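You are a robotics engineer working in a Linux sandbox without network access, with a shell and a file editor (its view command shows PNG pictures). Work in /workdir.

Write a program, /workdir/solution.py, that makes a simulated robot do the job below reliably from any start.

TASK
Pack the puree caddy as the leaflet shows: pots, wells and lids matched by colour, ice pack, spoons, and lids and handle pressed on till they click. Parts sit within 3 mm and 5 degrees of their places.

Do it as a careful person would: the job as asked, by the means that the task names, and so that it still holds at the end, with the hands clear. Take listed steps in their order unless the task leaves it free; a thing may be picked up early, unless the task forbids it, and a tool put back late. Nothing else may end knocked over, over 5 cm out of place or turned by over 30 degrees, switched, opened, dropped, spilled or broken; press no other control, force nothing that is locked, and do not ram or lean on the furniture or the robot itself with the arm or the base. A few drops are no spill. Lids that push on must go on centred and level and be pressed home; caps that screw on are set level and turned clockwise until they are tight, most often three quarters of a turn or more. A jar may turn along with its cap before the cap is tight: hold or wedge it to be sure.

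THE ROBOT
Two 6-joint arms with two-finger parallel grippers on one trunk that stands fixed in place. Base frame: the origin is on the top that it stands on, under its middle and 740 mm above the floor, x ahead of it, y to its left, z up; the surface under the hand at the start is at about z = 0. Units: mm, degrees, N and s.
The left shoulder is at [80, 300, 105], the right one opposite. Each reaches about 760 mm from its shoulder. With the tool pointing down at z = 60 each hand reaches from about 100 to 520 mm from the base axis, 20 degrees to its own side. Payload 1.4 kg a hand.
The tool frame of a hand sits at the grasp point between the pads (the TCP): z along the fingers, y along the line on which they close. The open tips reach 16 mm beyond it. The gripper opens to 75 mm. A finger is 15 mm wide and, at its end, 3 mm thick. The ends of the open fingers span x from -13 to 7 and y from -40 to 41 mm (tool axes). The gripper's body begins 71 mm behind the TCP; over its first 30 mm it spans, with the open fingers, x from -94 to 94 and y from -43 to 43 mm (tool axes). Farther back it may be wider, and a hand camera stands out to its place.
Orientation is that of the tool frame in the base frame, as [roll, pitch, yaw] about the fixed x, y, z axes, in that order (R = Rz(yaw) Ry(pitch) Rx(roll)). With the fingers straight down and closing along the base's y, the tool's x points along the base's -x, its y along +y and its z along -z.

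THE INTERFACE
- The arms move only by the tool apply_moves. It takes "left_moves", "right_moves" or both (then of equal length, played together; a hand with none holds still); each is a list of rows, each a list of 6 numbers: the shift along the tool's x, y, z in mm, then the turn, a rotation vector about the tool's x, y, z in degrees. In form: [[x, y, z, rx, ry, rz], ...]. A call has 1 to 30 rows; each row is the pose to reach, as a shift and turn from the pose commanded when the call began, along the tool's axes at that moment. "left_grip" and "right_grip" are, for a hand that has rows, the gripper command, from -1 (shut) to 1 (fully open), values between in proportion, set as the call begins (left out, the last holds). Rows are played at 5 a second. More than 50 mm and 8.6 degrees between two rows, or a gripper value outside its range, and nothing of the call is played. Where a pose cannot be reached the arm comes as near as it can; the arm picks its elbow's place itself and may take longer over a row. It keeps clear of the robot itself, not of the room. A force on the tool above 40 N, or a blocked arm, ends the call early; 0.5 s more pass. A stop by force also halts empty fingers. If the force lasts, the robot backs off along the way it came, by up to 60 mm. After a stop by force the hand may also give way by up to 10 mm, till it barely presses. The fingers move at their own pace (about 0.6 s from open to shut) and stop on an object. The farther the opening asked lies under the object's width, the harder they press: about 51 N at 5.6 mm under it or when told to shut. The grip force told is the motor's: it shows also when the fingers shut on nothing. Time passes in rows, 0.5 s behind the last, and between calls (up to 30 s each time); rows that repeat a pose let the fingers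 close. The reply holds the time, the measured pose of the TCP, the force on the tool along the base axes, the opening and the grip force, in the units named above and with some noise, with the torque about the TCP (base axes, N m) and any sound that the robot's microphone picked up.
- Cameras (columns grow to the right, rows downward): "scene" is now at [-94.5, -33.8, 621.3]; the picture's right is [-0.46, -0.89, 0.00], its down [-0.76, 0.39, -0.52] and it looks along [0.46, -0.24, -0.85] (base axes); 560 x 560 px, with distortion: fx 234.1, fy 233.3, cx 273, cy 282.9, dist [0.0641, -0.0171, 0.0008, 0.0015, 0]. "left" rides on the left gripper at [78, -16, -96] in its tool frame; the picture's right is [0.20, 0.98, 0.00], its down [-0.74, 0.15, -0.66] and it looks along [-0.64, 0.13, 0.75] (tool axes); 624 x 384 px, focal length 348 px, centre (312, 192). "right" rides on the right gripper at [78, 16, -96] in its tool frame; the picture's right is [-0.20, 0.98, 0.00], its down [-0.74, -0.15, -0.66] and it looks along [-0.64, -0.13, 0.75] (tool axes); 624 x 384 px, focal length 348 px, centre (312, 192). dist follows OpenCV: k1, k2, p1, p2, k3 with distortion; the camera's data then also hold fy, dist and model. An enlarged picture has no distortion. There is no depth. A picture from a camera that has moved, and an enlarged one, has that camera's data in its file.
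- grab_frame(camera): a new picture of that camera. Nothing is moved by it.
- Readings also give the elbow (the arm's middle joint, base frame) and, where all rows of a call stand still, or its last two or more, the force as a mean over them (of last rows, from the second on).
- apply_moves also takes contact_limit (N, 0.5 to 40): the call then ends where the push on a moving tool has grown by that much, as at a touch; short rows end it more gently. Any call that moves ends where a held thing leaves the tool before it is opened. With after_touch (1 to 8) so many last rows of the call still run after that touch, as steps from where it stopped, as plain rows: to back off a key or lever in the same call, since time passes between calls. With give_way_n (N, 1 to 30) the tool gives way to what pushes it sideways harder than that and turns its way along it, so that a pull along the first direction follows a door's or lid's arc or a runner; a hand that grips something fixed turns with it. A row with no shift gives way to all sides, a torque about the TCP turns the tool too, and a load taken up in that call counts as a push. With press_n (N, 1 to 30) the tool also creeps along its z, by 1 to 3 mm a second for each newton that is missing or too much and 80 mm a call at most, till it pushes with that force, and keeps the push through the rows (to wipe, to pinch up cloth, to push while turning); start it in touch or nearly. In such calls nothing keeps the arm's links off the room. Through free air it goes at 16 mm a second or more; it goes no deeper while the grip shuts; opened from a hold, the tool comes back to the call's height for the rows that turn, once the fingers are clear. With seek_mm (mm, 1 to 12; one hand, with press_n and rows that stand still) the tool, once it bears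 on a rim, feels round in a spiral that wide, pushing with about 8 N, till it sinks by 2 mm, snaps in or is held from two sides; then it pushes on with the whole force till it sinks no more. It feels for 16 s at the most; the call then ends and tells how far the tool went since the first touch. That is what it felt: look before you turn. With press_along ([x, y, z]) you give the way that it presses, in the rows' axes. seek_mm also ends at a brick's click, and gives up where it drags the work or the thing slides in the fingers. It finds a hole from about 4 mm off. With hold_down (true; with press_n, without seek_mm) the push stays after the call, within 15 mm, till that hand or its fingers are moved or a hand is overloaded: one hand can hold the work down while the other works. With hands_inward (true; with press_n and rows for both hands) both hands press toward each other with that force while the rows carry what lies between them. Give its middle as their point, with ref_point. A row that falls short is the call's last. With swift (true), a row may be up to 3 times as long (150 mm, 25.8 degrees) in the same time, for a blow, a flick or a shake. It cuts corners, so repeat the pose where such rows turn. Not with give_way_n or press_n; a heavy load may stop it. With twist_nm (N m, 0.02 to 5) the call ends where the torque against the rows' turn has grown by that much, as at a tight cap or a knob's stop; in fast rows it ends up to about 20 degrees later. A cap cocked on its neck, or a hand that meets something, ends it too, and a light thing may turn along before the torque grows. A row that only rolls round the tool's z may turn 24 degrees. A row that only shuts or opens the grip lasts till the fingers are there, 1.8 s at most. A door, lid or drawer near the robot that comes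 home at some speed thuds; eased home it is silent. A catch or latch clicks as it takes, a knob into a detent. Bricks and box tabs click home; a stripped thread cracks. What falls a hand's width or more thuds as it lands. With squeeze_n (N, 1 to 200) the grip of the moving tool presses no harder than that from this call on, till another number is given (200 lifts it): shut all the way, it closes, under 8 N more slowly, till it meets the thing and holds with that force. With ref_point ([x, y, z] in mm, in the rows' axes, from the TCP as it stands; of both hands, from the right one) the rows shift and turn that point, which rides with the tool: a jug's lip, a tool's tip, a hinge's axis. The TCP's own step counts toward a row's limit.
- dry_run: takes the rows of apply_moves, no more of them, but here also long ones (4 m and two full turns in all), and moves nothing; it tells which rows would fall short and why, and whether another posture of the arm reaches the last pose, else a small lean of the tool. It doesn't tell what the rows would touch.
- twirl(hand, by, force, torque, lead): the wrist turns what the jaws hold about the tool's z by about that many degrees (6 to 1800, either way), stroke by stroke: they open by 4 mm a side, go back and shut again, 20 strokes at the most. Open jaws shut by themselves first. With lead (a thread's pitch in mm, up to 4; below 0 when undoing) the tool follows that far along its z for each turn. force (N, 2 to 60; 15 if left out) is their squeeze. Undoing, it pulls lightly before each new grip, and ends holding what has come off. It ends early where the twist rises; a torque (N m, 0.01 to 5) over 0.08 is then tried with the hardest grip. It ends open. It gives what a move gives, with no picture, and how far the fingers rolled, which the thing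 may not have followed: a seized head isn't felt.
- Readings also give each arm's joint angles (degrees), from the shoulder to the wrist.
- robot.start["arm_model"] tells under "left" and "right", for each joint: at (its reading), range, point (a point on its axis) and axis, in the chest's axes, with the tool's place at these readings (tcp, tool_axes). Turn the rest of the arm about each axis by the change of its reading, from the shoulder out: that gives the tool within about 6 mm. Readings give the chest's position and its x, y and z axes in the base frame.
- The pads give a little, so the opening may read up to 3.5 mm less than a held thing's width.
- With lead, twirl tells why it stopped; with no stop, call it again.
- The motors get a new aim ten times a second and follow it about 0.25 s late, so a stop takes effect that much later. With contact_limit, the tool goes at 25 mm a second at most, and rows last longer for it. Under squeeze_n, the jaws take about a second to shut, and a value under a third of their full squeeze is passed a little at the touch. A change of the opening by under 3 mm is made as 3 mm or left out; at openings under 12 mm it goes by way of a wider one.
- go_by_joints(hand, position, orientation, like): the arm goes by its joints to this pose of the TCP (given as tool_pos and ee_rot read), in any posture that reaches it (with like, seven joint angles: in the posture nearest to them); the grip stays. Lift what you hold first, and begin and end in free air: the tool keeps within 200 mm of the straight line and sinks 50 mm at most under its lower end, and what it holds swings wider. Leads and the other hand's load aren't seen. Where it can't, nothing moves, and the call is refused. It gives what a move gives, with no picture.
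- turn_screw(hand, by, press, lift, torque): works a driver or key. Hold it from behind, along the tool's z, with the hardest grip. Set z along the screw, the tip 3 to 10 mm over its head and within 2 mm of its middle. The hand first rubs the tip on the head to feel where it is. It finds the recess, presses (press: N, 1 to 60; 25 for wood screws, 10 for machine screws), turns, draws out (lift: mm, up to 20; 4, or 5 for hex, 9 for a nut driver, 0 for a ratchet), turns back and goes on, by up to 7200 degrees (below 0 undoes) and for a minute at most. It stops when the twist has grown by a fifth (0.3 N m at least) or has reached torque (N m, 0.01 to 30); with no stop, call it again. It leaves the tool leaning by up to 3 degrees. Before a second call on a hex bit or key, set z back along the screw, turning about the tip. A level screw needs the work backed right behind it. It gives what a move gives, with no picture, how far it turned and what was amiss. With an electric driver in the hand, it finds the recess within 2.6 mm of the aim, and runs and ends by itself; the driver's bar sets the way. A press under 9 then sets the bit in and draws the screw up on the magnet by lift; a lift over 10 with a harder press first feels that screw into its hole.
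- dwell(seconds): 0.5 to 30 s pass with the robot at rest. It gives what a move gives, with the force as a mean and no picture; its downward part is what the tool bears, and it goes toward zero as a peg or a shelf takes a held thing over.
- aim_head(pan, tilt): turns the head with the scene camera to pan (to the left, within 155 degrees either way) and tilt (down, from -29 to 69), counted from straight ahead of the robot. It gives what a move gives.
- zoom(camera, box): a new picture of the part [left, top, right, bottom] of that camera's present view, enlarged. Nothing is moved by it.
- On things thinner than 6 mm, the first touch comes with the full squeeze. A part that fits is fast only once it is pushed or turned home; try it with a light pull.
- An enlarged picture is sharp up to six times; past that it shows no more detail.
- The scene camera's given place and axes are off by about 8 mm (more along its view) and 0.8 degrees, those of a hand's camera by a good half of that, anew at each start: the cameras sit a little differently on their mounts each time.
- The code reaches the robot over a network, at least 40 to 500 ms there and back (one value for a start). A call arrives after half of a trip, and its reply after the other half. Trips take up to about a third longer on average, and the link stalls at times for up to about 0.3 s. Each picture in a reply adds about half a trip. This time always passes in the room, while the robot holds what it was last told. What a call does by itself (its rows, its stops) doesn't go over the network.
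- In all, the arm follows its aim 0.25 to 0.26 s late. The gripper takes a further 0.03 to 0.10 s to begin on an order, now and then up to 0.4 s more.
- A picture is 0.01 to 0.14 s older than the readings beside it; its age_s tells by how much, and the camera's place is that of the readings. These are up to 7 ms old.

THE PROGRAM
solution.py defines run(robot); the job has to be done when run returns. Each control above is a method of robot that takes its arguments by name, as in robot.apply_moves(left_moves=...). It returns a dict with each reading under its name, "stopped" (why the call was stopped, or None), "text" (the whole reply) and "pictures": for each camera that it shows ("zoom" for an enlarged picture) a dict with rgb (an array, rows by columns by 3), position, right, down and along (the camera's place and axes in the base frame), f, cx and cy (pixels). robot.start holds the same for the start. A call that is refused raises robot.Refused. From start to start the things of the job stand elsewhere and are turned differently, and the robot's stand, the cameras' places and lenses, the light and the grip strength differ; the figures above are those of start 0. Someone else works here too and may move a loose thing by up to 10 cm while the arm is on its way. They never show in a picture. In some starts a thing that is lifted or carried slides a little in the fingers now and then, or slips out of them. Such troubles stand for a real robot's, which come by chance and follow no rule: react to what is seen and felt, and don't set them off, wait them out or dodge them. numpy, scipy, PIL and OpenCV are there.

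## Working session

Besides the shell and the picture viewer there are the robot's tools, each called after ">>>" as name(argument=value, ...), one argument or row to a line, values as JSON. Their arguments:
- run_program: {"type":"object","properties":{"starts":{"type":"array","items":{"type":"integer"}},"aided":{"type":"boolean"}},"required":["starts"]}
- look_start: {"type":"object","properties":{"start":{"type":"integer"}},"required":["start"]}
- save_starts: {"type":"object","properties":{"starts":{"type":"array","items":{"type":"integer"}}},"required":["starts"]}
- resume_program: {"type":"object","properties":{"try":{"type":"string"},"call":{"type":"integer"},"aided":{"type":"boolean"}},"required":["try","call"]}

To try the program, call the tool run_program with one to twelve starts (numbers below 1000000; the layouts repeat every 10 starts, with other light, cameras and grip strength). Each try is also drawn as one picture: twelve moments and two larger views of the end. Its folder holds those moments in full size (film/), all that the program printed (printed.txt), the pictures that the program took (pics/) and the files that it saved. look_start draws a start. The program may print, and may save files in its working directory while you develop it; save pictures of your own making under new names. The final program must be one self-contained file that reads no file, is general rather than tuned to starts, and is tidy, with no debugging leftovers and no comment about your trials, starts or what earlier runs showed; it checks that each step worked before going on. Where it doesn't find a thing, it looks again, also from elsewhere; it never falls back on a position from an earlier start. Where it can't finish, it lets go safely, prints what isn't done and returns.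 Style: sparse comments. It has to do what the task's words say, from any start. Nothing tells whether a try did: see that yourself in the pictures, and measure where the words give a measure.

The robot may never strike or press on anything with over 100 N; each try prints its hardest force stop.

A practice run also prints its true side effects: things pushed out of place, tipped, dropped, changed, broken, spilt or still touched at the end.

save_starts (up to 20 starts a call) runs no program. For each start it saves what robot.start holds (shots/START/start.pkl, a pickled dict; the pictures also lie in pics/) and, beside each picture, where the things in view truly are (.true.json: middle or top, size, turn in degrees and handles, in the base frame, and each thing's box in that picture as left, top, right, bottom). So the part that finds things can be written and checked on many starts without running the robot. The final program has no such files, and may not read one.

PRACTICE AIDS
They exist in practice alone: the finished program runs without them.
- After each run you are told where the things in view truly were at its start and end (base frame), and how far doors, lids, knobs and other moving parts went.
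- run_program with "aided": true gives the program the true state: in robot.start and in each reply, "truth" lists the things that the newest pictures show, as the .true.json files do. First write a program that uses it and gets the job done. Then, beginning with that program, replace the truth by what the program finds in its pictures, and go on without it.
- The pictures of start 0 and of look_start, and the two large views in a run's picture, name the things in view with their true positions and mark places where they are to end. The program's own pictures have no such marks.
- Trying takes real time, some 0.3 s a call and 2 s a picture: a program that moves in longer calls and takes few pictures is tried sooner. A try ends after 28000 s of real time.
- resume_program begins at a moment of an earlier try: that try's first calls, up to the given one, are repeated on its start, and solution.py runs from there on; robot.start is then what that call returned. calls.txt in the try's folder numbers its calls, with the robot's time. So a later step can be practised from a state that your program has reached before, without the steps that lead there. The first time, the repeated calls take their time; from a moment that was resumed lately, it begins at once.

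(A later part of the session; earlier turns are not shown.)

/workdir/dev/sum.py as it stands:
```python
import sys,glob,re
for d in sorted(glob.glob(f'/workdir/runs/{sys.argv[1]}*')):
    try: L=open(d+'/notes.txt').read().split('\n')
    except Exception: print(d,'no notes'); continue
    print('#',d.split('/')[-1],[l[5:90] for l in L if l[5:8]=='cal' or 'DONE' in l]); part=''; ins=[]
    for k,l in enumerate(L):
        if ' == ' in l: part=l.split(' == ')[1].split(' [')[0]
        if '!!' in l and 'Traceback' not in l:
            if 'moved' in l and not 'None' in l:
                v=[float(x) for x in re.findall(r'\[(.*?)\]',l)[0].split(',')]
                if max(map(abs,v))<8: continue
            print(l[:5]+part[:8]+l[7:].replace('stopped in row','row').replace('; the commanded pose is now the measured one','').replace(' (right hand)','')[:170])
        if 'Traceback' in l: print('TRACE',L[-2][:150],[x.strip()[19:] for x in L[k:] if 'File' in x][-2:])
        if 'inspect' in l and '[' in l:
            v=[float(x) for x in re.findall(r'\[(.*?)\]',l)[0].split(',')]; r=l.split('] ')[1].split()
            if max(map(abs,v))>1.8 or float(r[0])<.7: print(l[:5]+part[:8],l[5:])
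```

>>> run_program(
  starts=[100,101,102,103,104,105,106,107,108,109,117,112],
)

```text
start 100: the program ran to its end; ended at 740 s after 533 calls; force stops 0; side effects: none; picture: runs/024_start100/film.png
truly, at the start (base frame, mm): puree caddy middle [284.0, -241.0, 15.0], turned -91.0 degrees; carrot puree pot middle [318.0, 69.0, 39.0], turned -112.0 degrees; pea puree pot middle [238.0, -32.0, 39.0], turned -92.0 degrees; plum puree pot middle [323.0, -27.0, 39.0], turned -72.0 degrees; banana puree pot middle [233.0, 64.0, 39.0], turned -52.0 degrees; ice pack middle [420.0, 26.0, 35.0], turned -87.0 degrees; feeding spoon middle [395.0, -440.0, 71.0], turned -90.0 degrees; feeding spoon middle [395.0, -520.0, 71.0], turned -90.0 degrees; orange pot lid middle [240.0, -528.0, 15.0], turned -90.0 degrees; green pot lid middle [325.0, -432.0, 15.0], turned -90.0 degrees; purple pot lid middle [240.0, -432.0, 15.0], turned -90.0 degrees; yellow pot lid middle [325.0, -528.0, 15.0], turned -90.0 degrees; caddy handle middle [437.0, -480.0, 70.0], turned -90.0 degrees; right caddy parts board middle [325.0, -480.0, 17.0], turned -90.0 degrees; small laundry bin middle [305.0, -735.0, 38.0], turned -90.0 degrees; orange t-shirt middle [317.0, -742.0, 33.0], its own corners (two of the hem, then the upper outer ends) [[262.0, -773.0, 6.0], [273.0, -707.0, 6.0], [298.0, -658.0, 8.0], [345.0, -766.0, 5.0]], the middle of its top edge [317.0, -680.0, 31.0], 21% lying open
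truly, at the end (base frame, mm): puree caddy middle [284.0, -241.0, 15.0], turned -91.0 degrees; carrot puree pot middle [334.0, -200.0, 31.0], turned -91.0 degrees; pea puree pot middle [332.0, -284.0, 31.0], turned -91.0 degrees; plum puree pot middle [235.0, -200.0, 31.0], turned -92.0 degrees; banana puree pot middle [232.0, -282.0, 31.0], turned -92.0 degrees; ice pack middle [283.0, -241.0, 37.0], turned -91.0 degrees; feeding spoon middle [230.0, -340.0, 66.0], turned -92.0 degrees; feeding spoon middle [333.0, -343.0, 66.0], turned -92.0 degrees; orange pot lid middle [334.0, -200.0, 55.0], turned -70.0 degrees; green pot lid middle [332.0, -284.0, 55.0], turned -50.0 degrees; purple pot lid middle [235.0, -200.0, 55.0], turned -8.0 degrees; yellow pot lid middle [232.0, -282.0, 55.0], turned -110.0 degrees; caddy handle middle [284.0, -241.0, 67.0], turned -91.0 degrees; right caddy parts board middle [325.0, -480.0, 17.0], turned -90.0 degrees; small laundry bin middle [305.0, -735.0, 38.0], turned -90.0 degrees; orange t-shirt middle [317.0, -742.0, 33.0], its own corners (two of the hem, then the upper outer ends) [[262.0, -773.0, 6.0], [273.0, -707.0, 6.0], [298.0, -658.0, 8.0], [345.0, -766.0, 5.0]], the middle of its top edge [317.0, -680.0, 31.0], 21% lying open
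The caddy is packed.

start 101: the program ran to its end; ended at 614 s after 541 calls; force stops 0; side effects: none; picture: runs/024_start101/film.png
truly, at the start (base frame, mm): puree caddy middle [279.0, -237.0, 15.0], turned -95.0 degrees; carrot puree pot middle [330.0, 59.0, 39.0], turned -112.0 degrees; pea puree pot middle [250.0, -41.0, 39.0], turned -92.0 degrees; plum puree pot middle [335.0, -37.0, 39.0], turned -72.0 degrees; banana puree pot middle [245.0, 55.0, 39.0], turned -52.0 degrees; ice pack middle [432.0, 16.0, 35.0], turned -87.0 degrees; feeding spoon middle [395.0, -440.0, 71.0], turned -90.0 degrees; feeding spoon middle [395.0, -520.0, 71.0], turned -90.0 degrees; orange pot lid middle [240.0, -528.0, 15.0], turned -90.0 degrees; green pot lid middle [325.0, -432.0, 15.0], turned -90.0 degrees; purple pot lid middle [240.0, -432.0, 15.0], turned -90.0 degrees; yellow pot lid middle [325.0, -528.0, 15.0], turned -90.0 degrees; caddy handle middle [437.0, -480.0, 70.0], turned -90.0 degrees; right caddy parts board middle [325.0, -480.0, 17.0], turned -90.0 degrees; small laundry bin middle [305.0, -735.0, 38.0], turned -90.0 degrees; orange t-shirt middle [317.0, -742.0, 33.0], its own corners (two of the hem, then the upper outer ends) [[262.0, -773.0, 6.0], [273.0, -707.0, 6.0], [298.0, -658.0, 8.0], [345.0, -766.0, 5.0]], the middle of its top edge [317.0, -680.0, 31.0], 21% lying open
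truly, at the end (base frame, mm): puree caddy middle [279.0, -238.0, 15.0], turned -95.0 degrees; carrot puree pot middle [332.0, -200.0, 31.0], turned -94.0 degrees; pea puree pot middle [326.0, -283.0, 31.0], turned -96.0 degrees; plum puree pot middle [231.0, -192.0, 31.0], turned -95.0 degrees; banana puree pot middle [225.0, -275.0, 31.0], turned -94.0 degrees; ice pack middle [279.0, -238.0, 37.0], turned -95.0 degrees; feeding spoon middle [219.0, -333.0, 66.0], turned -94.0 degrees; feeding spoon middle [322.0, -341.0, 66.0], turned -95.0 degrees; orange pot lid middle [332.0, -200.0, 55.0], turned -30.0 degrees; green pot lid middle [326.0, -283.0, 55.0], turned -90.0 degrees; purple pot lid middle [231.0, -192.0, 55.0], turned -10.0 degrees; yellow pot lid middle [225.0, -275.0, 55.0], turned -111.0 degrees; caddy handle middle [279.0, -238.0, 67.0], turned -95.0 degrees; right caddy parts board middle [325.0, -480.0, 17.0], turned -90.0 degrees; small laundry bin middle [305.0, -735.0, 38.0], turned -90.0 degrees; orange t-shirt middle [317.0, -742.0, 33.0], its own corners (two of the hem, then the upper outer ends) [[262.0, -773.0, 6.0], [273.0, -707.0, 6.0], [298.0, -658.0, 8.0], [345.0, -766.0, 5.0]], the middle of its top edge [317.0, -680.0, 31.0], 21% lying open
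Trying again: the ice pack is not between the fingers.
Trying again: the hand fell short of its goal.
Trying again: the hand fell short of its goal.
The caddy is packed.

start 102: the program ran to its end; ended at 669 s after 583 calls; force stops 0; side effects: none; picture: runs/024_start102/film.png
truly, at the start (base frame, mm): puree caddy middle [288.0, -231.0, 15.0], turned -93.0 degrees; carrot puree pot middle [324.0, 58.0, 39.0], turned -115.0 degrees; pea puree pot middle [239.0, -38.0, 39.0], turned -95.0 degrees; plum puree pot middle [324.0, -38.0, 39.0], turned -75.0 degrees; banana puree pot middle [239.0, 58.0, 39.0], turned -55.0 degrees; ice pack middle [424.0, 10.0, 35.0], turned -90.0 degrees; feeding spoon middle [399.0, -448.0, 71.0], turned -95.0 degrees; feeding spoon middle [392.0, -528.0, 71.0], turned -95.0 degrees; orange pot lid middle [237.0, -522.0, 15.0], turned -95.0 degrees; green pot lid middle [330.0, -434.0, 15.0], turned -95.0 degrees; purple pot lid middle [245.0, -427.0, 15.0], turned -95.0 degrees; yellow pot lid middle [321.0, -530.0, 15.0], turned -95.0 degrees; caddy handle middle [437.0, -492.0, 70.0], turned -95.0 degrees; right caddy parts board middle [326.0, -482.0, 17.0], turned -95.0 degrees; small laundry bin middle [305.0, -735.0, 38.0], turned -90.0 degrees; orange t-shirt middle [317.0, -742.0, 33.0], its own corners (two of the hem, then the upper outer ends) [[262.0, -773.0, 6.0], [273.0, -707.0, 6.0], [298.0, -658.0, 8.0], [345.0, -766.0, 5.0]], the middle of its top edge [317.0, -680.0, 31.0], 21% lying open
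truly, at the end (base frame, mm): puree caddy middle [288.0, -231.0, 15.0], turned -93.0 degrees; carrot puree pot middle [339.0, -193.0, 31.0], turned -93.0 degrees; pea puree pot middle [336.0, -275.0, 31.0], turned -93.0 degrees; plum puree pot middle [240.0, -188.0, 31.0], turned -93.0 degrees; banana puree pot middle [235.0, -271.0, 31.0], turned -94.0 degrees; ice pack middle [287.0, -232.0, 37.0], turned -93.0 degrees; feeding spoon middle [230.0, -328.0, 66.0], turned -94.0 degrees; feeding spoon middle [334.0, -334.0, 66.0], turned -94.0 degrees; orange pot lid middle [339.0, -193.0, 55.0], turned -34.0 degrees; green pot lid middle [336.0, -275.0, 55.0], turned -75.0 degrees; purple pot lid middle [240.0, -188.0, 55.0], turned -15.0 degrees; yellow pot lid middle [235.0, -271.0, 55.0], turned -116.0 degrees; caddy handle middle [288.0, -231.0, 67.0], turned -93.0 degrees; right caddy parts board middle [326.0, -482.0, 17.0], turned -95.0 degrees; small laundry bin middle [305.0, -735.0, 38.0], turned -90.0 degrees; orange t-shirt middle [317.0, -742.0, 33.0], its own corners (two of the hem, then the upper outer ends) [[262.0, -773.0, 6.0], [273.0, -707.0, 6.0], [298.0, -658.0, 8.0], [345.0, -766.0, 5.0]], the middle of its top edge [317.0, -680.0, 31.0], 21% lying open
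The caddy is packed.

start 103: the simulator could not run this start; take another

start 104: the program ran to its end; ended at 688 s after 534 calls; force stops 0; side effects: none; picture: runs/024_start104/film.png
truly, at the start (base frame, mm): puree caddy middle [262.0, -242.0, 15.0], turned -89.0 degrees; carrot puree pot middle [315.0, 65.0, 39.0], turned -109.0 degrees; pea puree pot middle [240.0, -39.0, 39.0], turned -89.0 degrees; plum puree pot middle [325.0, -31.0, 39.0], turned -69.0 degrees; banana puree pot middle [230.0, 56.0, 39.0], turned -49.0 degrees; ice pack middle [419.0, 27.0, 35.0], turned -84.0 degrees; feeding spoon middle [392.0, -442.0, 71.0], turned -89.0 degrees; feeding spoon middle [393.0, -522.0, 71.0], turned -89.0 degrees; orange pot lid middle [238.0, -532.0, 15.0], turned -89.0 degrees; green pot lid middle [322.0, -435.0, 15.0], turned -89.0 degrees; purple pot lid middle [237.0, -436.0, 15.0], turned -89.0 degrees; yellow pot lid middle [323.0, -531.0, 15.0], turned -89.0 degrees; caddy handle middle [435.0, -481.0, 70.0], turned -89.0 degrees; right caddy parts board middle [323.0, -483.0, 17.0], turned -89.0 degrees; small laundry bin middle [305.0, -735.0, 38.0], turned -90.0 degrees; orange t-shirt middle [317.0, -742.0, 33.0], its own corners (two of the hem, then the upper outer ends) [[262.0, -773.0, 6.0], [273.0, -707.0, 6.0], [298.0, -658.0, 8.0], [345.0, -766.0, 5.0]], the middle of its top edge [317.0, -680.0, 31.0], 21% lying open
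truly, at the end (base frame, mm): puree caddy middle [262.0, -242.0, 15.0], turned -89.0 degrees; carrot puree pot middle [310.0, -200.0, 31.0], turned -90.0 degrees; pea puree pot middle [314.0, -283.0, 31.0], turned -89.0 degrees; plum puree pot middle [213.0, -201.0, 31.0], turned -90.0 degrees; banana puree pot middle [212.0, -285.0, 31.0], turned -90.0 degrees; ice pack middle [262.0, -242.0, 37.0], turned -89.0 degrees; feeding spoon middle [211.0, -343.0, 66.0], turned -90.0 degrees; feeding spoon middle [315.0, -342.0, 66.0], turned -90.0 degrees; orange pot lid middle [310.0, -200.0, 55.0], turned -69.0 degrees; green pot lid middle [314.0, -283.0, 55.0], turned -69.0 degrees; purple pot lid middle [213.0, -201.0, 55.0], turned -49.0 degrees; yellow pot lid middle [212.0, -285.0, 55.0], turned -109.0 degrees; caddy handle middle [262.0, -242.0, 67.0], turned -89.0 degrees; right caddy parts board middle [323.0, -483.0, 17.0], turned -89.0 degrees; small laundry bin middle [305.0, -735.0, 38.0], turned -90.0 degrees; orange t-shirt middle [317.0, -742.0, 33.0], its own corners (two of the hem, then the upper outer ends) [[262.0, -773.0, 6.0], [273.0, -707.0, 6.0], [298.0, -658.0, 8.0], [345.0, -766.0, 5.0]], the middle of its top edge [317.0, -680.0, 31.0], 21% lying open
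The caddy is packed.

start 105: the program ran to its end; ended at 639 s after 534 calls; force stops 0; side effects: none; picture: runs/024_start105/film.png
truly, at the start (base frame, mm): puree caddy middle [284.0, -240.0, 15.0], turned -93.0 degrees; carrot puree pot middle [329.0, 63.0, 39.0], turned -112.0 degrees; pea puree pot middle [249.0, -37.0, 39.0], turned -92.0 degrees; plum puree pot middle [333.0, -33.0, 39.0], turned -72.0 degrees; banana puree pot middle [244.0, 59.0, 39.0], turned -52.0 degrees; ice pack middle [431.0, 20.0, 35.0], turned -87.0 degrees; feeding spoon middle [397.0, -448.0, 71.0], turned -89.0 degrees; feeding spoon middle [398.0, -528.0, 71.0], turned -89.0 degrees; orange pot lid middle [244.0, -539.0, 15.0], turned -89.0 degrees; green pot lid middle [327.0, -442.0, 15.0], turned -89.0 degrees; purple pot lid middle [242.0, -443.0, 15.0], turned -89.0 degrees; yellow pot lid middle [329.0, -537.0, 15.0], turned -89.0 degrees; caddy handle middle [440.0, -487.0, 70.0], turned -89.0 degrees; right caddy parts board middle [328.0, -490.0, 17.0], turned -89.0 degrees; small laundry bin middle [305.0, -735.0, 38.0], turned -90.0 degrees; orange t-shirt middle [317.0, -742.0, 33.0], its own corners (two of the hem, then the upper outer ends) [[262.0, -773.0, 6.0], [273.0, -707.0, 6.0], [298.0, -658.0, 8.0], [345.0, -766.0, 5.0]], the middle of its top edge [317.0, -680.0, 31.0], 21% lying open
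truly, at the end (base frame, mm): puree caddy middle [284.0, -240.0, 15.0], turned -93.0 degrees; carrot puree pot middle [335.0, -200.0, 31.0], turned -92.0 degrees; pea puree pot middle [331.0, -285.0, 31.0], turned -93.0 degrees; plum puree pot middle [236.0, -196.0, 31.0], turned -93.0 degrees; banana puree pot middle [232.0, -279.0, 31.0], turned -93.0 degrees; ice pack middle [283.0, -240.0, 37.0], turned -93.0 degrees; feeding spoon middle [227.0, -337.0, 66.0], turned -91.0 degrees; feeding spoon middle [331.0, -342.0, 66.0], turned -91.0 degrees; orange pot lid middle [335.0, -200.0, 55.0], turned -68.0 degrees; green pot lid middle [331.0, -285.0, 55.0], turned -72.0 degrees; purple pot lid middle [236.0, -196.0, 55.0], turned -29.0 degrees; yellow pot lid middle [232.0, -279.0, 55.0], turned -108.0 degrees; caddy handle middle [284.0, -240.0, 67.0], turned -93.0 degrees; right caddy parts board middle [328.0, -490.0, 17.0], turned -89.0 degrees; small laundry bin middle [305.0, -735.0, 38.0], turned -90.0 degrees; orange t-shirt middle [317.0, -742.0, 33.0], its own corners (two of the hem, then the upper outer ends) [[262.0, -773.0, 6.0], [273.0, -707.0, 6.0], [298.0, -658.0, 8.0], [345.0, -766.0, 5.0]], the middle of its top edge [317.0, -680.0, 31.0], 21% lying open
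The caddy is packed.

start 106: the program ran to its end; ended at 886 s after 602 calls; force stops 0; side effects: none; picture: runs/024_start106/film.png
truly, at the start (base frame, mm): puree caddy middle [293.0, -243.0, 15.0], turned -90.0 degrees; carrot puree pot middle [338.0, 72.0, 39.0], turned -119.0 degrees; pea puree pot middle [247.0, -18.0, 39.0], turned -99.0 degrees; plum puree pot middle [332.0, -24.0, 39.0], turned -79.0 degrees; banana puree pot middle [254.0, 78.0, 39.0], turned -59.0 degrees; ice pack middle [435.0, 17.0, 35.0], turned -94.0 degrees; feeding spoon middle [393.0, -440.0, 71.0], turned -89.0 degrees; feeding spoon middle [394.0, -520.0, 71.0], turned -89.0 degrees; orange pot lid middle [239.0, -529.0, 15.0], turned -89.0 degrees; green pot lid middle [323.0, -432.0, 15.0], turned -89.0 degrees; purple pot lid middle [238.0, -433.0, 15.0], turned -89.0 degrees; yellow pot lid middle [324.0, -528.0, 15.0], turned -89.0 degrees; caddy handle middle [435.0, -479.0, 70.0], turned -89.0 degrees; right caddy parts board middle [323.0, -480.0, 17.0], turned -89.0 degrees; small laundry bin middle [305.0, -735.0, 38.0], turned -90.0 degrees; orange t-shirt middle [317.0, -742.0, 33.0], its own corners (two of the hem, then the upper outer ends) [[262.0, -773.0, 6.0], [273.0, -707.0, 6.0], [298.0, -658.0, 8.0], [345.0, -766.0, 5.0]], the middle of its top edge [317.0, -680.0, 31.0], 21% lying open
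truly, at the end (base frame, mm): puree caddy middle [293.0, -243.0, 15.0], turned -90.0 degrees; carrot puree pot middle [342.0, -201.0, 31.0], turned -92.0 degrees; pea puree pot middle [343.0, -284.0, 31.0], turned -89.0 degrees; plum puree pot middle [242.0, -202.0, 31.0], turned -91.0 degrees; banana puree pot middle [243.0, -285.0, 31.0], turned -90.0 degrees; ice pack middle [293.0, -243.0, 37.0], turned -90.0 degrees; feeding spoon middle [241.0, -343.0, 66.0], turned -90.0 degrees; feeding spoon middle [346.0, -342.0, 66.0], turned -90.0 degrees; orange pot lid middle [342.0, -201.0, 55.0], turned -69.0 degrees; green pot lid middle [343.0, -284.0, 55.0], turned -49.0 degrees; purple pot lid middle [242.0, -202.0, 55.0], turned -49.0 degrees; yellow pot lid middle [243.0, -285.0, 55.0], turned -109.0 degrees; caddy handle middle [293.0, -243.0, 67.0], turned -89.0 degrees; right caddy parts board middle [324.0, -481.0, 17.0], turned -89.0 degrees; small laundry bin middle [305.0, -735.0, 38.0], turned -90.0 degrees; orange t-shirt middle [317.0, -742.0, 33.0], its own corners (two of the hem, then the upper outer ends) [[262.0, -773.0, 6.0], [273.0, -707.0, 6.0], [298.0, -658.0, 8.0], [345.0, -766.0, 5.0]], the middle of its top edge [317.0, -680.0, 31.0], 21% lying open
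The caddy is packed.

start 107: the simulator could not run this start; take another

start 108: the program ran to its end; ended at 837 s after 627 calls; force stops 0; side effects: none; picture: runs/024_start108/film.png
truly, at the start (base frame, mm): puree caddy middle [288.0, -237.0, 15.0], turned -95.0 degrees; carrot puree pot middle [331.0, 65.0, 39.0], turned -121.0 degrees; pea puree pot middle [237.0, -22.0, 39.0], turned -101.0 degrees; plum puree pot middle [321.0, -31.0, 39.0], turned -81.0 degrees; banana puree pot middle [246.0, 73.0, 39.0], turned -61.0 degrees; ice pack middle [426.0, 7.0, 35.0], turned -96.0 degrees; feeding spoon middle [395.0, -440.0, 71.0], turned -90.0 degrees; feeding spoon middle [395.0, -520.0, 71.0], turned -90.0 degrees; orange pot lid middle [240.0, -528.0, 15.0], turned -90.0 degrees; green pot lid middle [325.0, -432.0, 15.0], turned -90.0 degrees; purple pot lid middle [240.0, -432.0, 15.0], turned -90.0 degrees; yellow pot lid middle [325.0, -528.0, 15.0], turned -90.0 degrees; caddy handle middle [437.0, -480.0, 70.0], turned -90.0 degrees; right caddy parts board middle [325.0, -480.0, 17.0], turned -90.0 degrees; small laundry bin middle [305.0, -735.0, 38.0], turned -90.0 degrees; orange t-shirt middle [317.0, -742.0, 33.0], its own corners (two of the hem, then the upper outer ends) [[262.0, -773.0, 6.0], [273.0, -707.0, 6.0], [298.0, -658.0, 8.0], [345.0, -766.0, 5.0]], the middle of its top edge [317.0, -680.0, 31.0], 21% lying open
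truly, at the end (base frame, mm): puree caddy middle [289.0, -237.0, 15.0], turned -95.0 degrees; carrot puree pot middle [342.0, -201.0, 31.0], turned -94.0 degrees; pea puree pot middle [335.0, -284.0, 31.0], turned -96.0 degrees; plum puree pot middle [241.0, -192.0, 31.0], turned -95.0 degrees; banana puree pot middle [235.0, -275.0, 31.0], turned -95.0 degrees; ice pack middle [288.0, -237.0, 37.0], turned -95.0 degrees; feeding spoon middle [228.0, -332.0, 66.0], turned -95.0 degrees; feeding spoon middle [332.0, -342.0, 66.0], turned -95.0 degrees; orange pot lid middle [342.0, -201.0, 55.0], turned -30.0 degrees; green pot lid middle [335.0, -284.0, 55.0], turned -72.0 degrees; purple pot lid middle [241.0, -192.0, 55.0], turned -10.0 degrees; yellow pot lid middle [235.0, -275.0, 55.0], turned -110.0 degrees; caddy handle middle [289.0, -237.0, 67.0], turned 85.0 degrees; right caddy parts board middle [325.0, -480.0, 17.0], turned -90.0 degrees; small laundry bin middle [305.0, -735.0, 38.0], turned -90.0 degrees; orange t-shirt middle [317.0, -742.0, 33.0], its own corners (two of the hem, then the upper outer ends) [[262.0, -773.0, 6.0], [273.0, -707.0, 6.0], [298.0, -658.0, 8.0], [345.0, -766.0, 5.0]], the middle of its top edge [317.0, -680.0, 31.0], 21% lying open
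Trying again: the carrot pot does not show in the fingers.
Trying again: the carrot pot does not show in the fingers.
The caddy is packed.

start 109: the simulator could not run this start; take another

start 117: the program ran to its end; ended at 681 s after 564 calls; force stops 0; side effects: none; picture: runs/024_start117/film.png
truly, at the start (base frame, mm): puree caddy middle [290.0, -225.0, 15.0], turned -96.0 degrees; carrot puree pot middle [330.0, 66.0, 39.0], turned -116.0 degrees; pea puree pot middle [244.0, -29.0, 39.0], turned -96.0 degrees; plum puree pot middle [329.0, -30.0, 39.0], turned -76.0 degrees; banana puree pot middle [245.0, 67.0, 39.0], turned -56.0 degrees; ice pack middle [429.0, 16.0, 35.0], turned -91.0 degrees; feeding spoon middle [376.0, -431.0, 71.0], turned -89.0 degrees; feeding spoon middle [378.0, -511.0, 71.0], turned -89.0 degrees; orange pot lid middle [223.0, -522.0, 15.0], turned -89.0 degrees; green pot lid middle [306.0, -425.0, 15.0], turned -89.0 degrees; purple pot lid middle [221.0, -426.0, 15.0], turned -89.0 degrees; yellow pot lid middle [308.0, -521.0, 15.0], turned -89.0 degrees; caddy handle middle [419.0, -471.0, 70.0], turned -89.0 degrees; right caddy parts board middle [307.0, -473.0, 17.0], turned -89.0 degrees; small laundry bin middle [305.0, -735.0, 38.0], turned -90.0 degrees; orange t-shirt middle [317.0, -742.0, 33.0], its own corners (two of the hem, then the upper outer ends) [[262.0, -773.0, 6.0], [273.0, -707.0, 6.0], [298.0, -658.0, 8.0], [345.0, -766.0, 5.0]], the middle of its top edge [317.0, -680.0, 31.0], 21% lying open
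truly, at the end (base frame, mm): puree caddy middle [290.0, -226.0, 15.0], turned -96.0 degrees; carrot puree pot middle [343.0, -189.0, 31.0], turned -97.0 degrees; pea puree pot middle [336.0, -272.0, 31.0], turned -92.0 degrees; plum puree pot middle [244.0, -180.0, 31.0], turned -96.0 degrees; banana puree pot middle [235.0, -263.0, 31.0], turned -97.0 degrees; ice pack middle [290.0, -226.0, 37.0], turned -96.0 degrees; feeding spoon middle [228.0, -320.0, 66.0], turned -95.0 degrees; feeding spoon middle [332.0, -331.0, 66.0], turned -96.0 degrees; orange pot lid middle [343.0, -189.0, 55.0], turned -69.0 degrees; green pot lid middle [336.0, -272.0, 55.0], turned -89.0 degrees; purple pot lid middle [244.0, -180.0, 55.0], turned -9.0 degrees; yellow pot lid middle [235.0, -263.0, 55.0], turned -89.0 degrees; caddy handle middle [290.0, -226.0, 67.0], turned -96.0 degrees; right caddy parts board middle [307.0, -473.0, 17.0], turned -89.0 degrees; small laundry bin middle [305.0, -735.0, 38.0], turned -90.0 degrees; orange t-shirt middle [317.0, -742.0, 33.0], its own corners (two of the hem, then the upper outer ends) [[262.0, -773.0, 6.0], [273.0, -707.0, 6.0], [298.0, -658.0, 8.0], [345.0, -766.0, 5.0]], the middle of its top edge [317.0, -680.0, 31.0], 21% lying open
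Trying again: the banana pot slipped out of the fingers.
The caddy is packed.

start 112: the program ran to its end; ended at 615 s after 546 calls; force stops 0; side effects: none; picture: runs/024_start112/film.png
truly, at the start (base frame, mm): puree caddy middle [288.0, -231.0, 15.0], turned -93.0 degrees; carrot puree pot middle [324.0, 58.0, 39.0], turned -115.0 degrees; pea puree pot middle [239.0, -38.0, 39.0], turned -95.0 degrees; plum puree pot middle [324.0, -38.0, 39.0], turned -75.0 degrees; banana puree pot middle [239.0, 58.0, 39.0], turned -55.0 degrees; ice pack middle [424.0, 10.0, 35.0], turned -90.0 degrees; feeding spoon middle [399.0, -448.0, 71.0], turned -95.0 degrees; feeding spoon middle [392.0, -528.0, 71.0], turned -95.0 degrees; orange pot lid middle [237.0, -522.0, 15.0], turned -95.0 degrees; green pot lid middle [330.0, -434.0, 15.0], turned -95.0 degrees; purple pot lid middle [245.0, -427.0, 15.0], turned -95.0 degrees; yellow pot lid middle [321.0, -530.0, 15.0], turned -95.0 degrees; caddy handle middle [437.0, -492.0, 70.0], turned -95.0 degrees; right caddy parts board middle [326.0, -482.0, 17.0], turned -95.0 degrees; small laundry bin middle [305.0, -735.0, 38.0], turned -90.0 degrees; orange t-shirt middle [317.0, -742.0, 33.0], its own corners (two of the hem, then the upper outer ends) [[262.0, -773.0, 6.0], [273.0, -707.0, 6.0], [298.0, -658.0, 8.0], [345.0, -766.0, 5.0]], the middle of its top edge [317.0, -680.0, 31.0], 21% lying open
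truly, at the end (base frame, mm): puree caddy middle [288.0, -231.0, 15.0], turned -93.0 degrees; carrot puree pot middle [339.0, -192.0, 31.0], turned -93.0 degrees; pea puree pot middle [336.0, -276.0, 31.0], turned -95.0 degrees; plum puree pot middle [239.0, -188.0, 31.0], turned -93.0 degrees; banana puree pot middle [235.0, -271.0, 31.0], turned -93.0 degrees; ice pack middle [288.0, -231.0, 37.0], turned -93.0 degrees; feeding spoon middle [230.0, -329.0, 66.0], turned -93.0 degrees; feeding spoon middle [334.0, -334.0, 66.0], turned -94.0 degrees; orange pot lid middle [339.0, -192.0, 55.0], turned -55.0 degrees; green pot lid middle [336.0, -276.0, 55.0], turned -95.0 degrees; purple pot lid middle [239.0, -188.0, 55.0], turned -14.0 degrees; yellow pot lid middle [235.0, -271.0, 55.0], turned -115.0 degrees; caddy handle middle [288.0, -231.0, 67.0], turned -93.0 degrees; right caddy parts board middle [326.0, -482.0, 17.0], turned -95.0 degrees; small laundry bin middle [305.0, -735.0, 38.0], turned -90.0 degrees; orange t-shirt middle [317.0, -742.0, 33.0], its own corners (two of the hem, then the upper outer ends) [[262.0, -773.0, 6.0], [273.0, -707.0, 6.0], [298.0, -658.0, 8.0], [345.0, -766.0, 5.0]], the middle of its top edge [317.0, -680.0, 31.0], 21% lying open
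The caddy is packed.
```

```bash
cd /workdir; python3 dev/sum.py $(ls runs | tail -1 | cut -c1-3) | grep -v measure_held | head -70
```

```text
# 024_start100 ['cal [277.3,-242.6,30.] -91.53 16 [-12.5,2.9]', 'DONE The caddy is packed.']
# 024_start101 ['cal [284.3,-240.8,30.] -94.88 16 [29.8,-1.]', 'DONE The caddy is packed.']
 389 ice pack Trying again: the ice pack is not between the fingers.
 573 handle SHORT move [' row 12 (row 12: joint 4 at its end (1 is at the shoulder); short by 8.0 mm and 1.0 degrees)'] [289.1,-262.7,239.1,21.3,-9.5,-95.8]
 574 handle Trying again: the hand fell short of its goal.
 576 handle SHORT move [' row 2 (row 2: joint 4 at its end (1 is at the shoulder); short by 6.0 mm and 1.0 degrees)'] [284.8,-248.5,238.8,22.,-7.8,-96.3]
 578 handle Trying again: the hand fell short of its goal.
# 024_start102 ['cal [277.9,-233.9,30.] -93.54 16 [-10.2,4.]', 'DONE The caddy is packed.']
 197 banana p moved banana pot [12.4,-66.1,-0.6,0.]
 424 ice pack moved ice pack None
 428 ice pack moved ice pack None
 535 far spoo lower False [-4.,0.2,23.3,-0.1,0.2,0.1] [0.6,0.1,16.2]
# 024_start104 ['cal [261.9,-242.,30.] -89.43 16 [-14.6,11.3]', 'DONE The caddy is packed.']
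 214 plum pot   inspect [2.,0.2,-1.2,-0.1,0.7,-0.3] 0.99 208.00
 322 green li moved far spoon [9.8,-1.,-0.2,0.2]
 569 near spo moved near spoon None
# 024_start105 ['cal [275.6,-238.6,30.] -92.52 16 [3.5,-4.6]', 'DONE The caddy is packed.']
 291 green li moved near spoon [10.1,-1.,-0.2,0.1]
 333 purple l moved near spoon [-13.1,1.5,0.3,0.]
# 024_start106 ['cal [297.7,-243.4,30.] -89.69 16 [-5.7,19.]', 'DONE The caddy is packed.']
 137 pea pot moved pea pot [28.,39.6,-0.2,1.]
 839 handle lower False [-3.6,-0.8,17.7,0.2,0.5,-0.1] [0.2,3.9,20.1]
# 024_start108 ['cal [306.5,-239.2,30.] -94.66 16 [23.5,7.8]', 'DONE The caddy is packed.']
  90 carrot p Trying again: the carrot pot does not show in the fingers.
 131 carrot p Trying again: the carrot pot does not show in the fingers.
 513 purple l body [247.7,-281.3,67.5,-0.,-25.,35.4]
# 024_start112 ['cal [279.1,-233.4,30.] -93.52 16 [-14.4,14.8]', 'DONE The caddy is packed.']
  61 carrot p moved carrot pot [29.,-45.7,-0.4,-16.]
# 024_start117 ['cal [300.7,-227.3,30.] -96.26 16 [22.9,4.7]', 'DONE The caddy is packed.']
 223 banana p STOP row 8: the held thing left the tool [222.3,-101.9,128.5] [0.6,-1.4,1.] 20.90
 225 banana p Trying again: the banana pot slipped out of the fingers.
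 638 handle SHORT pick [' row 3 (row 3: joint 4 at its end (1 is at the shoulder); short by 7.0 mm and 0.0 degrees)'] [427.8,-474.1,140.6,-0.6,0.,90.2]
```

```bash
cd /workdir && ls && wc -l src/*.py dev/*.py && cat dev/build.sh && cat src/a_geometry.py src/b_arm.py
```

```text
__pycache__
dev
pics
runs
shots
solution.py
src
start0
   153 src/a_geometry.py
   203 src/b_arm.py
   218 src/c_vision.py
    70 src/d_caddy.py
   131 src/e_parts.py
   198 src/f_sight.py
    97 src/g_plan.py
   305 src/h_job.py
    11 src/i_run.py
    10 dev/an1.py
    13 dev/an2.py
    26 dev/base0.py
    27 dev/cols.py
    93 dev/d_caddy_rings.py
     4 dev/ed.py
    43 dev/errfit.py
    36 dev/exp1.py
    18 dev/exp2.py
    41 dev/exp3.py
    62 dev/exp4.py
    13 dev/exp5.py
    18 dev/geo.py
    56 dev/hooks.py
    31 dev/kin.py
    15 dev/lab1.py
    17 dev/lab2.py
    54 dev/lib.py
     5 dev/main.py
    18 dev/mont.py
    83 dev/pnp.py
    10 dev/resume.py
     1 dev/st.py
    16 dev/sum.py
    10 dev/t.py
  2106 total
#!/bin/bash
cd /workdir; cat src/[a-y]_*.py dev/hooks.py "$@" > solution.py; python3 -m py_compile solution.py
"""Packs the puree caddy with the right arm: pots, lids, ice pack, spoons, handle.

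The arm and both cameras are first calibrated on the caddy's coloured rings. Each part is then
measured by fitting its outline to pictures: where it stands, in the fingers, and in its place.
Lengths are in mm and angles in degrees; poses are 4x4 matrices in a frame level with the table.
"""
import contextlib
import itertools

import cv2
import numpy as np
from numpy.linalg import inv, norm
from scipy.ndimage import gaussian_filter1d
from scipy.optimize import least_squares, nnls
from scipy.spatial import ConvexHull
from scipy.spatial.transform import Rotation

UP = np.array([0.0, 0.0, 1.0])
FINGERS_DOWN = np.diag([-1.0, 1.0, -1.0])


class Trouble(Exception):
    """A step did not work."""


# ---------------------------------------------------------------- geometry

def rot(vector):
    return cv2.Rodrigues(np.radians(np.asarray(vector, float)))[0]


def rotvec(R):
    return Rotation.from_matrix(R).as_rotvec(degrees=True)


def pose(p=(0, 0, 0), R=np.eye(3)):
    T = np.eye(4)
    T[:3, :3], T[:3, 3] = R, p
    return T


def upright(p, yaw=0.0):
    return pose(p, rot(UP * yaw))


def apply(T, points):
    return np.asarray(points, float) @ T[:3, :3].T + T[:3, 3]


def nudge(T, x):
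    """T shifted by x[:3] and turned about its own origin by x[3:], both in the outer axes."""
    return pose(T[:3, 3] + x[:3], rot(x[3:]) @ T[:3, :3])


def gap(A, B):
    """The nudge that takes A to B."""
    return np.r_[B[:3, 3] - A[:3, 3], rotvec(B[:3, :3] @ A[:3, :3].T)]


def raised(T, height):
    return pose(UP * height) @ T


def yaw_of(T):
    return np.degrees(np.arctan2(T[1, 0], T[0, 0]))


def tilt_of(T):
    return np.degrees(np.arccos(np.clip(T[2, 2], -1, 1)))


def wrap(angle, period=360.0):
    return (angle + period / 2) % period - period / 2


def hand_pose(p, yaw, lean=0.0):
    """Fingers down, the camera looking along yaw, the tips leaning that way too."""
    return from_hand_angles(np.r_[p, 0, -lean, yaw])


def hand_angles(T):
    """A hand pose as position, swing and yaw; straight lines in these never pass the wrist's stop."""
    R = T[:3, :3] @ FINGERS_DOWN
    x, y, z, w = Rotation.from_matrix(R).as_quat()
    yaw = wrap(2 * np.degrees(np.arctan2(z, w)))
    return np.r_[T[:3, 3], rotvec(rot(-UP * yaw) @ R)[:2], yaw]


def from_hand_angles(x):
    return pose(x[:3], rot(UP * x[5]) @ rot([x[3], x[4], 0]) @ FINGERS_DOWN)


def circle(radius, z=0.0, count=48):
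    a = np.linspace(0, 2 * np.pi, count, endpoint=False)
    return np.c_[radius * np.cos(a), radius * np.sin(a), np.full(count, z)]


def turned(*profile, count=48):
    """Vertices of a body of revolution, from (radius, z) pairs."""
    return np.vstack([circle(r, z, count) for r, z in profile])


def block(x, y, z, rounding=0.0):
    """Vertices of a box over three (low, high) ranges."""
    corners = np.array(list(itertools.product(*[(a + rounding, b - rounding) for a, b in (x, y, z)])), float)
    if not rounding:
        return corners
    ball = turned(*[(np.cos(a), np.sin(a)) for a in np.radians(np.arange(-90, 91, 30))], count=12)
    return (corners[:, None] + rounding * ball).reshape(-1, 3)


def rod(a, b, radius):
    """Vertices of a cylinder between two points of the x-z plane."""
    a, b = np.array([a[0], 0, a[1]]), np.array([b[0], 0, b[1]])
    ring = circle(radius, count=24) @ rot([0, np.degrees(np.arctan2(*(b - a)[::2])), 0]).T
    return np.vstack([a + ring, b + ring])


class Solid:
    """A convex body."""

    def __init__(self, vertices):
        hull = ConvexHull(vertices)
        self.vertices = vertices[hull.vertices]
        self.faces = np.unique(hull.equations.round(4), axis=0)
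        self.middle = np.r_[(vertices.min(0) + vertices.max(0)) / 2, 1]
        self.radius = norm(vertices - self.middle[:3], axis=1).max()

    def hides(self, points, eye, grow):
        """Which of the points the body hides from the eye."""
        start = points @ self.faces[:, :3].T + self.faces[:, 3] - grow
        rate = (eye - points) @ self.faces[:, :3].T
        cross = -start / np.where(abs(rate) < 1e-9, 1e-9, rate)
        enter = np.where(rate <= -1e-9, cross, 0).max(1).clip(0)
        leave = np.where(rate > -1e-9, cross, 1).min(1)
        return enter < leave


def clearance(these, those, enough=20.0):
    """The least distance between two lists of placed solids."""
    these, those = ([apply(T, solid.vertices) for solid, T in group] for group in (these, those))
    boxes = np.array([[b.min(0), b.max(0)] for b in those])
    for a in these:
        apart = norm(np.maximum(boxes[:, 0] - a.max(0), a.min(0) - boxes[:, 1]).clip(0), axis=1)
        for i in np.argsort(apart):
            if apart[i] >= enough:
                break
            first = np.arange(len(a) + len(those[i])) < len(a)
            weights = np.vstack([np.vstack([a - a[0], a[0] - those[i]]).T, 2e3 * first, 2e3 * ~first])
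            enough = min(enough, nnls(weights, np.array([0, 0, 0, 2e3, 2e3]), maxiter=5000)[1])
    return enough


# ---------------------------------------------------------------- the arm

FINGER = [(16, -12, 6, 3), (-2, -32, 6, 9), (-20, -60, 7, 15), (-46, -92, 7, 23), (-70, -94, 7, 25)]
FINGERS = [Solid(np.array([[x, side * y, z] for z, a, b, thick in FINGER[i:i + 3] for x in (a, b) for y in (0, thick)], float))
           for side in (1, -1) for i in (0, 2)]
PALM = Solid(block((-94, 7), (-45, 45), (-150, -58)))
CAMERA = Solid(block((68, 102), (-1, 33), (-121, -87)))


def hand_solids(T, width):
    sides = [T @ pose([0, side * width / 2, 0]) for side in (1, 1, -1, -1)]
    return list(zip(FINGERS, sides)) + [(PALM, T), (CAMERA, T)]


class Kinematics:
    """The right arm's joints, and how far the true hand lies from where it is read."""

    # Base height and tilt, offsets of joints 2-6, their sag per N m, the camera's mount.
    PRIOR = np.array([0, 0.2, -1.1] + [0] * 5 + [0.06, 0.03, 0.5, 0.7, 0.3] + [0] * 6, float)
    SPREAD = np.array([8, 0.5, 0.6, 1, 1, 2, 2, 2.5] + [0.05, 0.08, 0.25, 0.3, 0.3] + [4] * 3 + [0.6] * 3)
    WEIGHTS = 9.81e-3 * np.array([1.3, 1.0, 0.4, 0.4, 0.7])

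    def __init__(self, start):
        model = start["arm_model"]["right"]
        chest = pose(start["chest position"], np.array(start["chest axes"]).T)
        self.used = [i for i, axis in enumerate(model["axis"]) if any(axis)]
        axes = np.array(model["axis"])[self.used] @ chest[:3, :3].T
        self.axes = axes / norm(axes, axis=1, keepdims=True)
        self.points = apply(chest, np.array(model["point"])[self.used])
        self.at = np.array(model["at"])[self.used]
        self.low, self.high = np.array(model["range"])[self.used].T
        self.home = chest @ pose(model["tcp"], Rotation.from_matrix(np.array(model["tool_axes"]).T).as_matrix())
        self.base = self.points[0]
        self.values = self.PRIOR.copy()

    def chain(self, q):
        T, axes, points = np.eye(4), [], []
        for axis, point, angle in zip(self.axes, self.points, q - self.at):
            axes.append(T[:3, :3] @ axis)
            points.append(apply(T, point))
            R = rot(axis * angle)
            T = T @ pose(point - R @ point, R)
        return T @ self.home, np.array(axes), np.array(points)

    def jacobian(self, q):
        T, axes, points = self.chain(q)
        return T, np.vstack([np.radians(np.cross(axes, T[:3, 3] - points)).T, axes.T])

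    def error(self, q, values=None):
        """The transform from a read pose to the true one."""
        v = self.values if values is None else values
        T, axes, p = self.chain(q)
        masses = np.array([(p[1] + p[2]) / 2, (p[2] + p[3]) / 2, p[4], p[5], apply(T, [0, 0, -90])])
        torque = np.array([np.cross(self.WEIGHTS[i:] @ (masses[i:] - p[i + 1]), -UP) @ axes[i + 1] for i in range(5)])
        bent = self.chain(q + np.r_[0, v[3:8] + v[8:13] * torque])[0]
        pivot = pose(self.base + [220, 60, 0])
        return pivot @ pose(UP * v[0], rot([v[1], v[2], 0])) @ inv(pivot) @ bent @ inv(T)

    def mount(self, values=None):
        v = self.values if values is None else values
        return pose(v[13:16], rot(v[16:19]))

    def fit(self, records, target):
        """Fits the errors, and the place of a level target, to its poses as the hand camera saw them."""
        noise = np.array([0.35, 0.35, 0.35, 0.12, 0.12, 0.12])

        def placed(x):
            return upright([x[0], x[1], target[2, 3]], x[2])

        def misses(x):
            return np.array([gap(placed(x), self.error(q, x[3:]) @ given @ self.mount(x[3:]) @ seen) for q, given, seen in records])

        start = np.r_[target[:2, 3], yaw_of(target), self.values]
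        x = least_squares(lambda x: np.r_[(misses(x) / noise).ravel(), (x[3:] - self.PRIOR) / self.SPREAD,
                                          (x[:3] - start[:3]) / [8, 8, 1.5]], start, method="lm", max_nfev=150).x
        self.values = x[3:]
        return placed(x)

    def solve(self, T):
        """Joint readings that put the true hand at T, or None; joint limits are not applied."""
        towards = np.degrees(np.arctan2(*(T[:3, 3] - self.base)[1::-1]))
        q = np.array([towards, 10, 100, 65, 90, wrap(towards - yaw_of(T) - 180)])
        target = T
        for i in range(30):
            now, J = self.jacobian(q)
            miss = gap(now, target)
            if norm(miss) < 0.02:
                if target is not T:
                    return q
                target = inv(self.error(q)) @ T
                continue
            step = np.linalg.solve(J.T @ J + 1e-3 * np.eye(6), J.T @ miss)
            q = q + step * min(1, 25 / abs(step).max())
        return None

    def margin(self, T, joints=6):
        """Degrees left to the nearest limit of the first so many joints, with the hand at T."""
        q = self.solve(T)
        if q is None:
            return -90.0
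        return min(np.minimum(q - self.low, self.high - q)[:joints].min(), q[2] - 28)


class Arm:
    """Moves the right hand to true poses."""

    def __init__(self, robot):
        self.robot = robot
        self.kin = Kinematics(robot.start)
        self.snaps = 0
        self.take(robot.start)
        self.command, self.command_known, self.short = self.read, True, False

    def take(self, reply):
        self.reply = reply
        self.snaps += "heard: snap" in reply.get("text", "")
        R = Rotation.from_euler("xyz", reply["right_ee_rot"], degrees=True).as_matrix()
        self.read = pose(reply["right_tool_pos"], R)
        self.q = np.array(reply["right_joint angles"])[self.kin.used]
        self.width = reply["right_width"]
        self.force = np.array(reply.get("right_mean force", reply["right_wrist_force"]))

    @property
    def pose(self):
        return self.kin.error(self.q) @ self.read

    def as_read(self, T):
        q = self.kin.solve(T)
        return inv(self.kin.error(self.q if q is None else q)) @ T

    def rows(self, commands):
        steps = [inv(self.command) @ C for C in commands]
        return [[float(x) for x in np.r_[S[:3, 3], rotvec(S[:3, :3])]] for S in steps]

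    def meets_body(self, T):
        """Whether the robot's own body keeps the hand from a pose."""
        if norm((T[:3, 3] - self.kin.base)[:2]) > 190:
            return False
        beside = pose([60, 0, 90]) @ T
        return "body" in self.robot.dry_run(right_moves=self.rows([beside, self.as_read(pose([-4, 0, -4]) @ T)]))["text"]

    def play(self, commands, width=None, **options):
        """Plays commanded poses; returns why it was stopped, or None. A row that falls short ends it too."""
        if width is not None:
            options["right_grip"] = float(np.clip(width / 37.5 - 1, -1, 1))
        for i in range(0, len(commands), 30):
            self.take(self.robot.apply_moves(right_moves=self.rows(commands[i:i + 30]), **options))
            self.short = "out of reach" in self.reply["text"]
            if self.reply["stopped"] or self.short:
                self.command, self.command_known = self.read, not self.short
                return self.reply["stopped"]
            self.command = commands[i:i + 30][-1]
        return None

    def reset_command(self):
        """Commands the present pose outright, as rows that fell short leave the commanded one unknown."""
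        if not self.command_known:
            here, reply = self.read, self.reply
            with contextlib.suppress(self.robot.Refused):
                self.take(self.robot.go_by_joints(hand="right", position=reply["right_tool_pos"],
                                                  orientation=reply["right_ee_rot"], like=reply["right_joint angles"]))
                self.command, self.command_known = here, True

    def move(self, *targets, speed=150, **options):
        """Straight lines through the targets, easing in and out."""
        knots = np.array([hand_angles(T) for T in [self.command] + [self.as_read(T) for T in targets]])
        legs = np.diff(knots, axis=0)
        rows = np.maximum(norm(legs[:, :3], axis=1) / (speed / 5), norm(legs[:, 3:], axis=1) / 6.5) + 1e-3
        ends = np.r_[0, np.cumsum(rows)]
        pace = np.ones(int(np.ceil(ends[-1])) + (ends[-1] > 0.5))
        pace[[0, -1]] = 0.5
        commands = [from_hand_angles([np.interp(s, ends, column) for column in knots.T])
                    for s in np.cumsum(pace) / pace.sum() * ends[-1]]
        return self.play(commands + commands[-1:], **options)

    def steer(self, T, point, rise=None, **options):
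        """One step that works the trailing joints toward T, judged at a point that rides with the hand."""
        ride = pose(point)
        miss = gap(self.pose @ ride, T @ ride)
        miss[:3] *= 0.7 * min(1, 6 / (norm(miss[:3 if rise is None else 2]) + 1e-9))
        miss[3:] *= 0.5 * min(1, 4 / (norm(miss[3:]) + 1e-9))
        if rise is not None:
            miss[2] = rise
        return self.play([nudge(self.command @ ride, miss) @ inv(ride)] * 2, **options)

    def settle(self, T, point=(0, 0, 0), tolerance=0.6, tries=10):
        """Steers till the hand is at T; returns how far off it is left."""
        for left in range(tries, -1, -1):
            miss = gap(self.pose @ pose(point), T @ pose(point))
            if norm(miss[:3] * [1, 1, 0.6]) < tolerance and norm(miss[3:]) < tolerance + 0.3 or not left or self.steer(T, point):
                return norm(miss[:3])

    def grip(self, width, **options):
        self.play([self.command] * 5, width=width, **options)

    def solids(self):
        """The hand and the links, roughly."""
        joints = self.kin.chain(self.q)[2]
        ball = block((-45, 45), (-45, 45), (-45, 45), 40)
        links = [(Solid(np.vstack([ball + a, ball + b])), np.eye(4)) for a, b in zip(joints, joints[1:])]
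        return hand_solids(self.pose, self.width) + links
```

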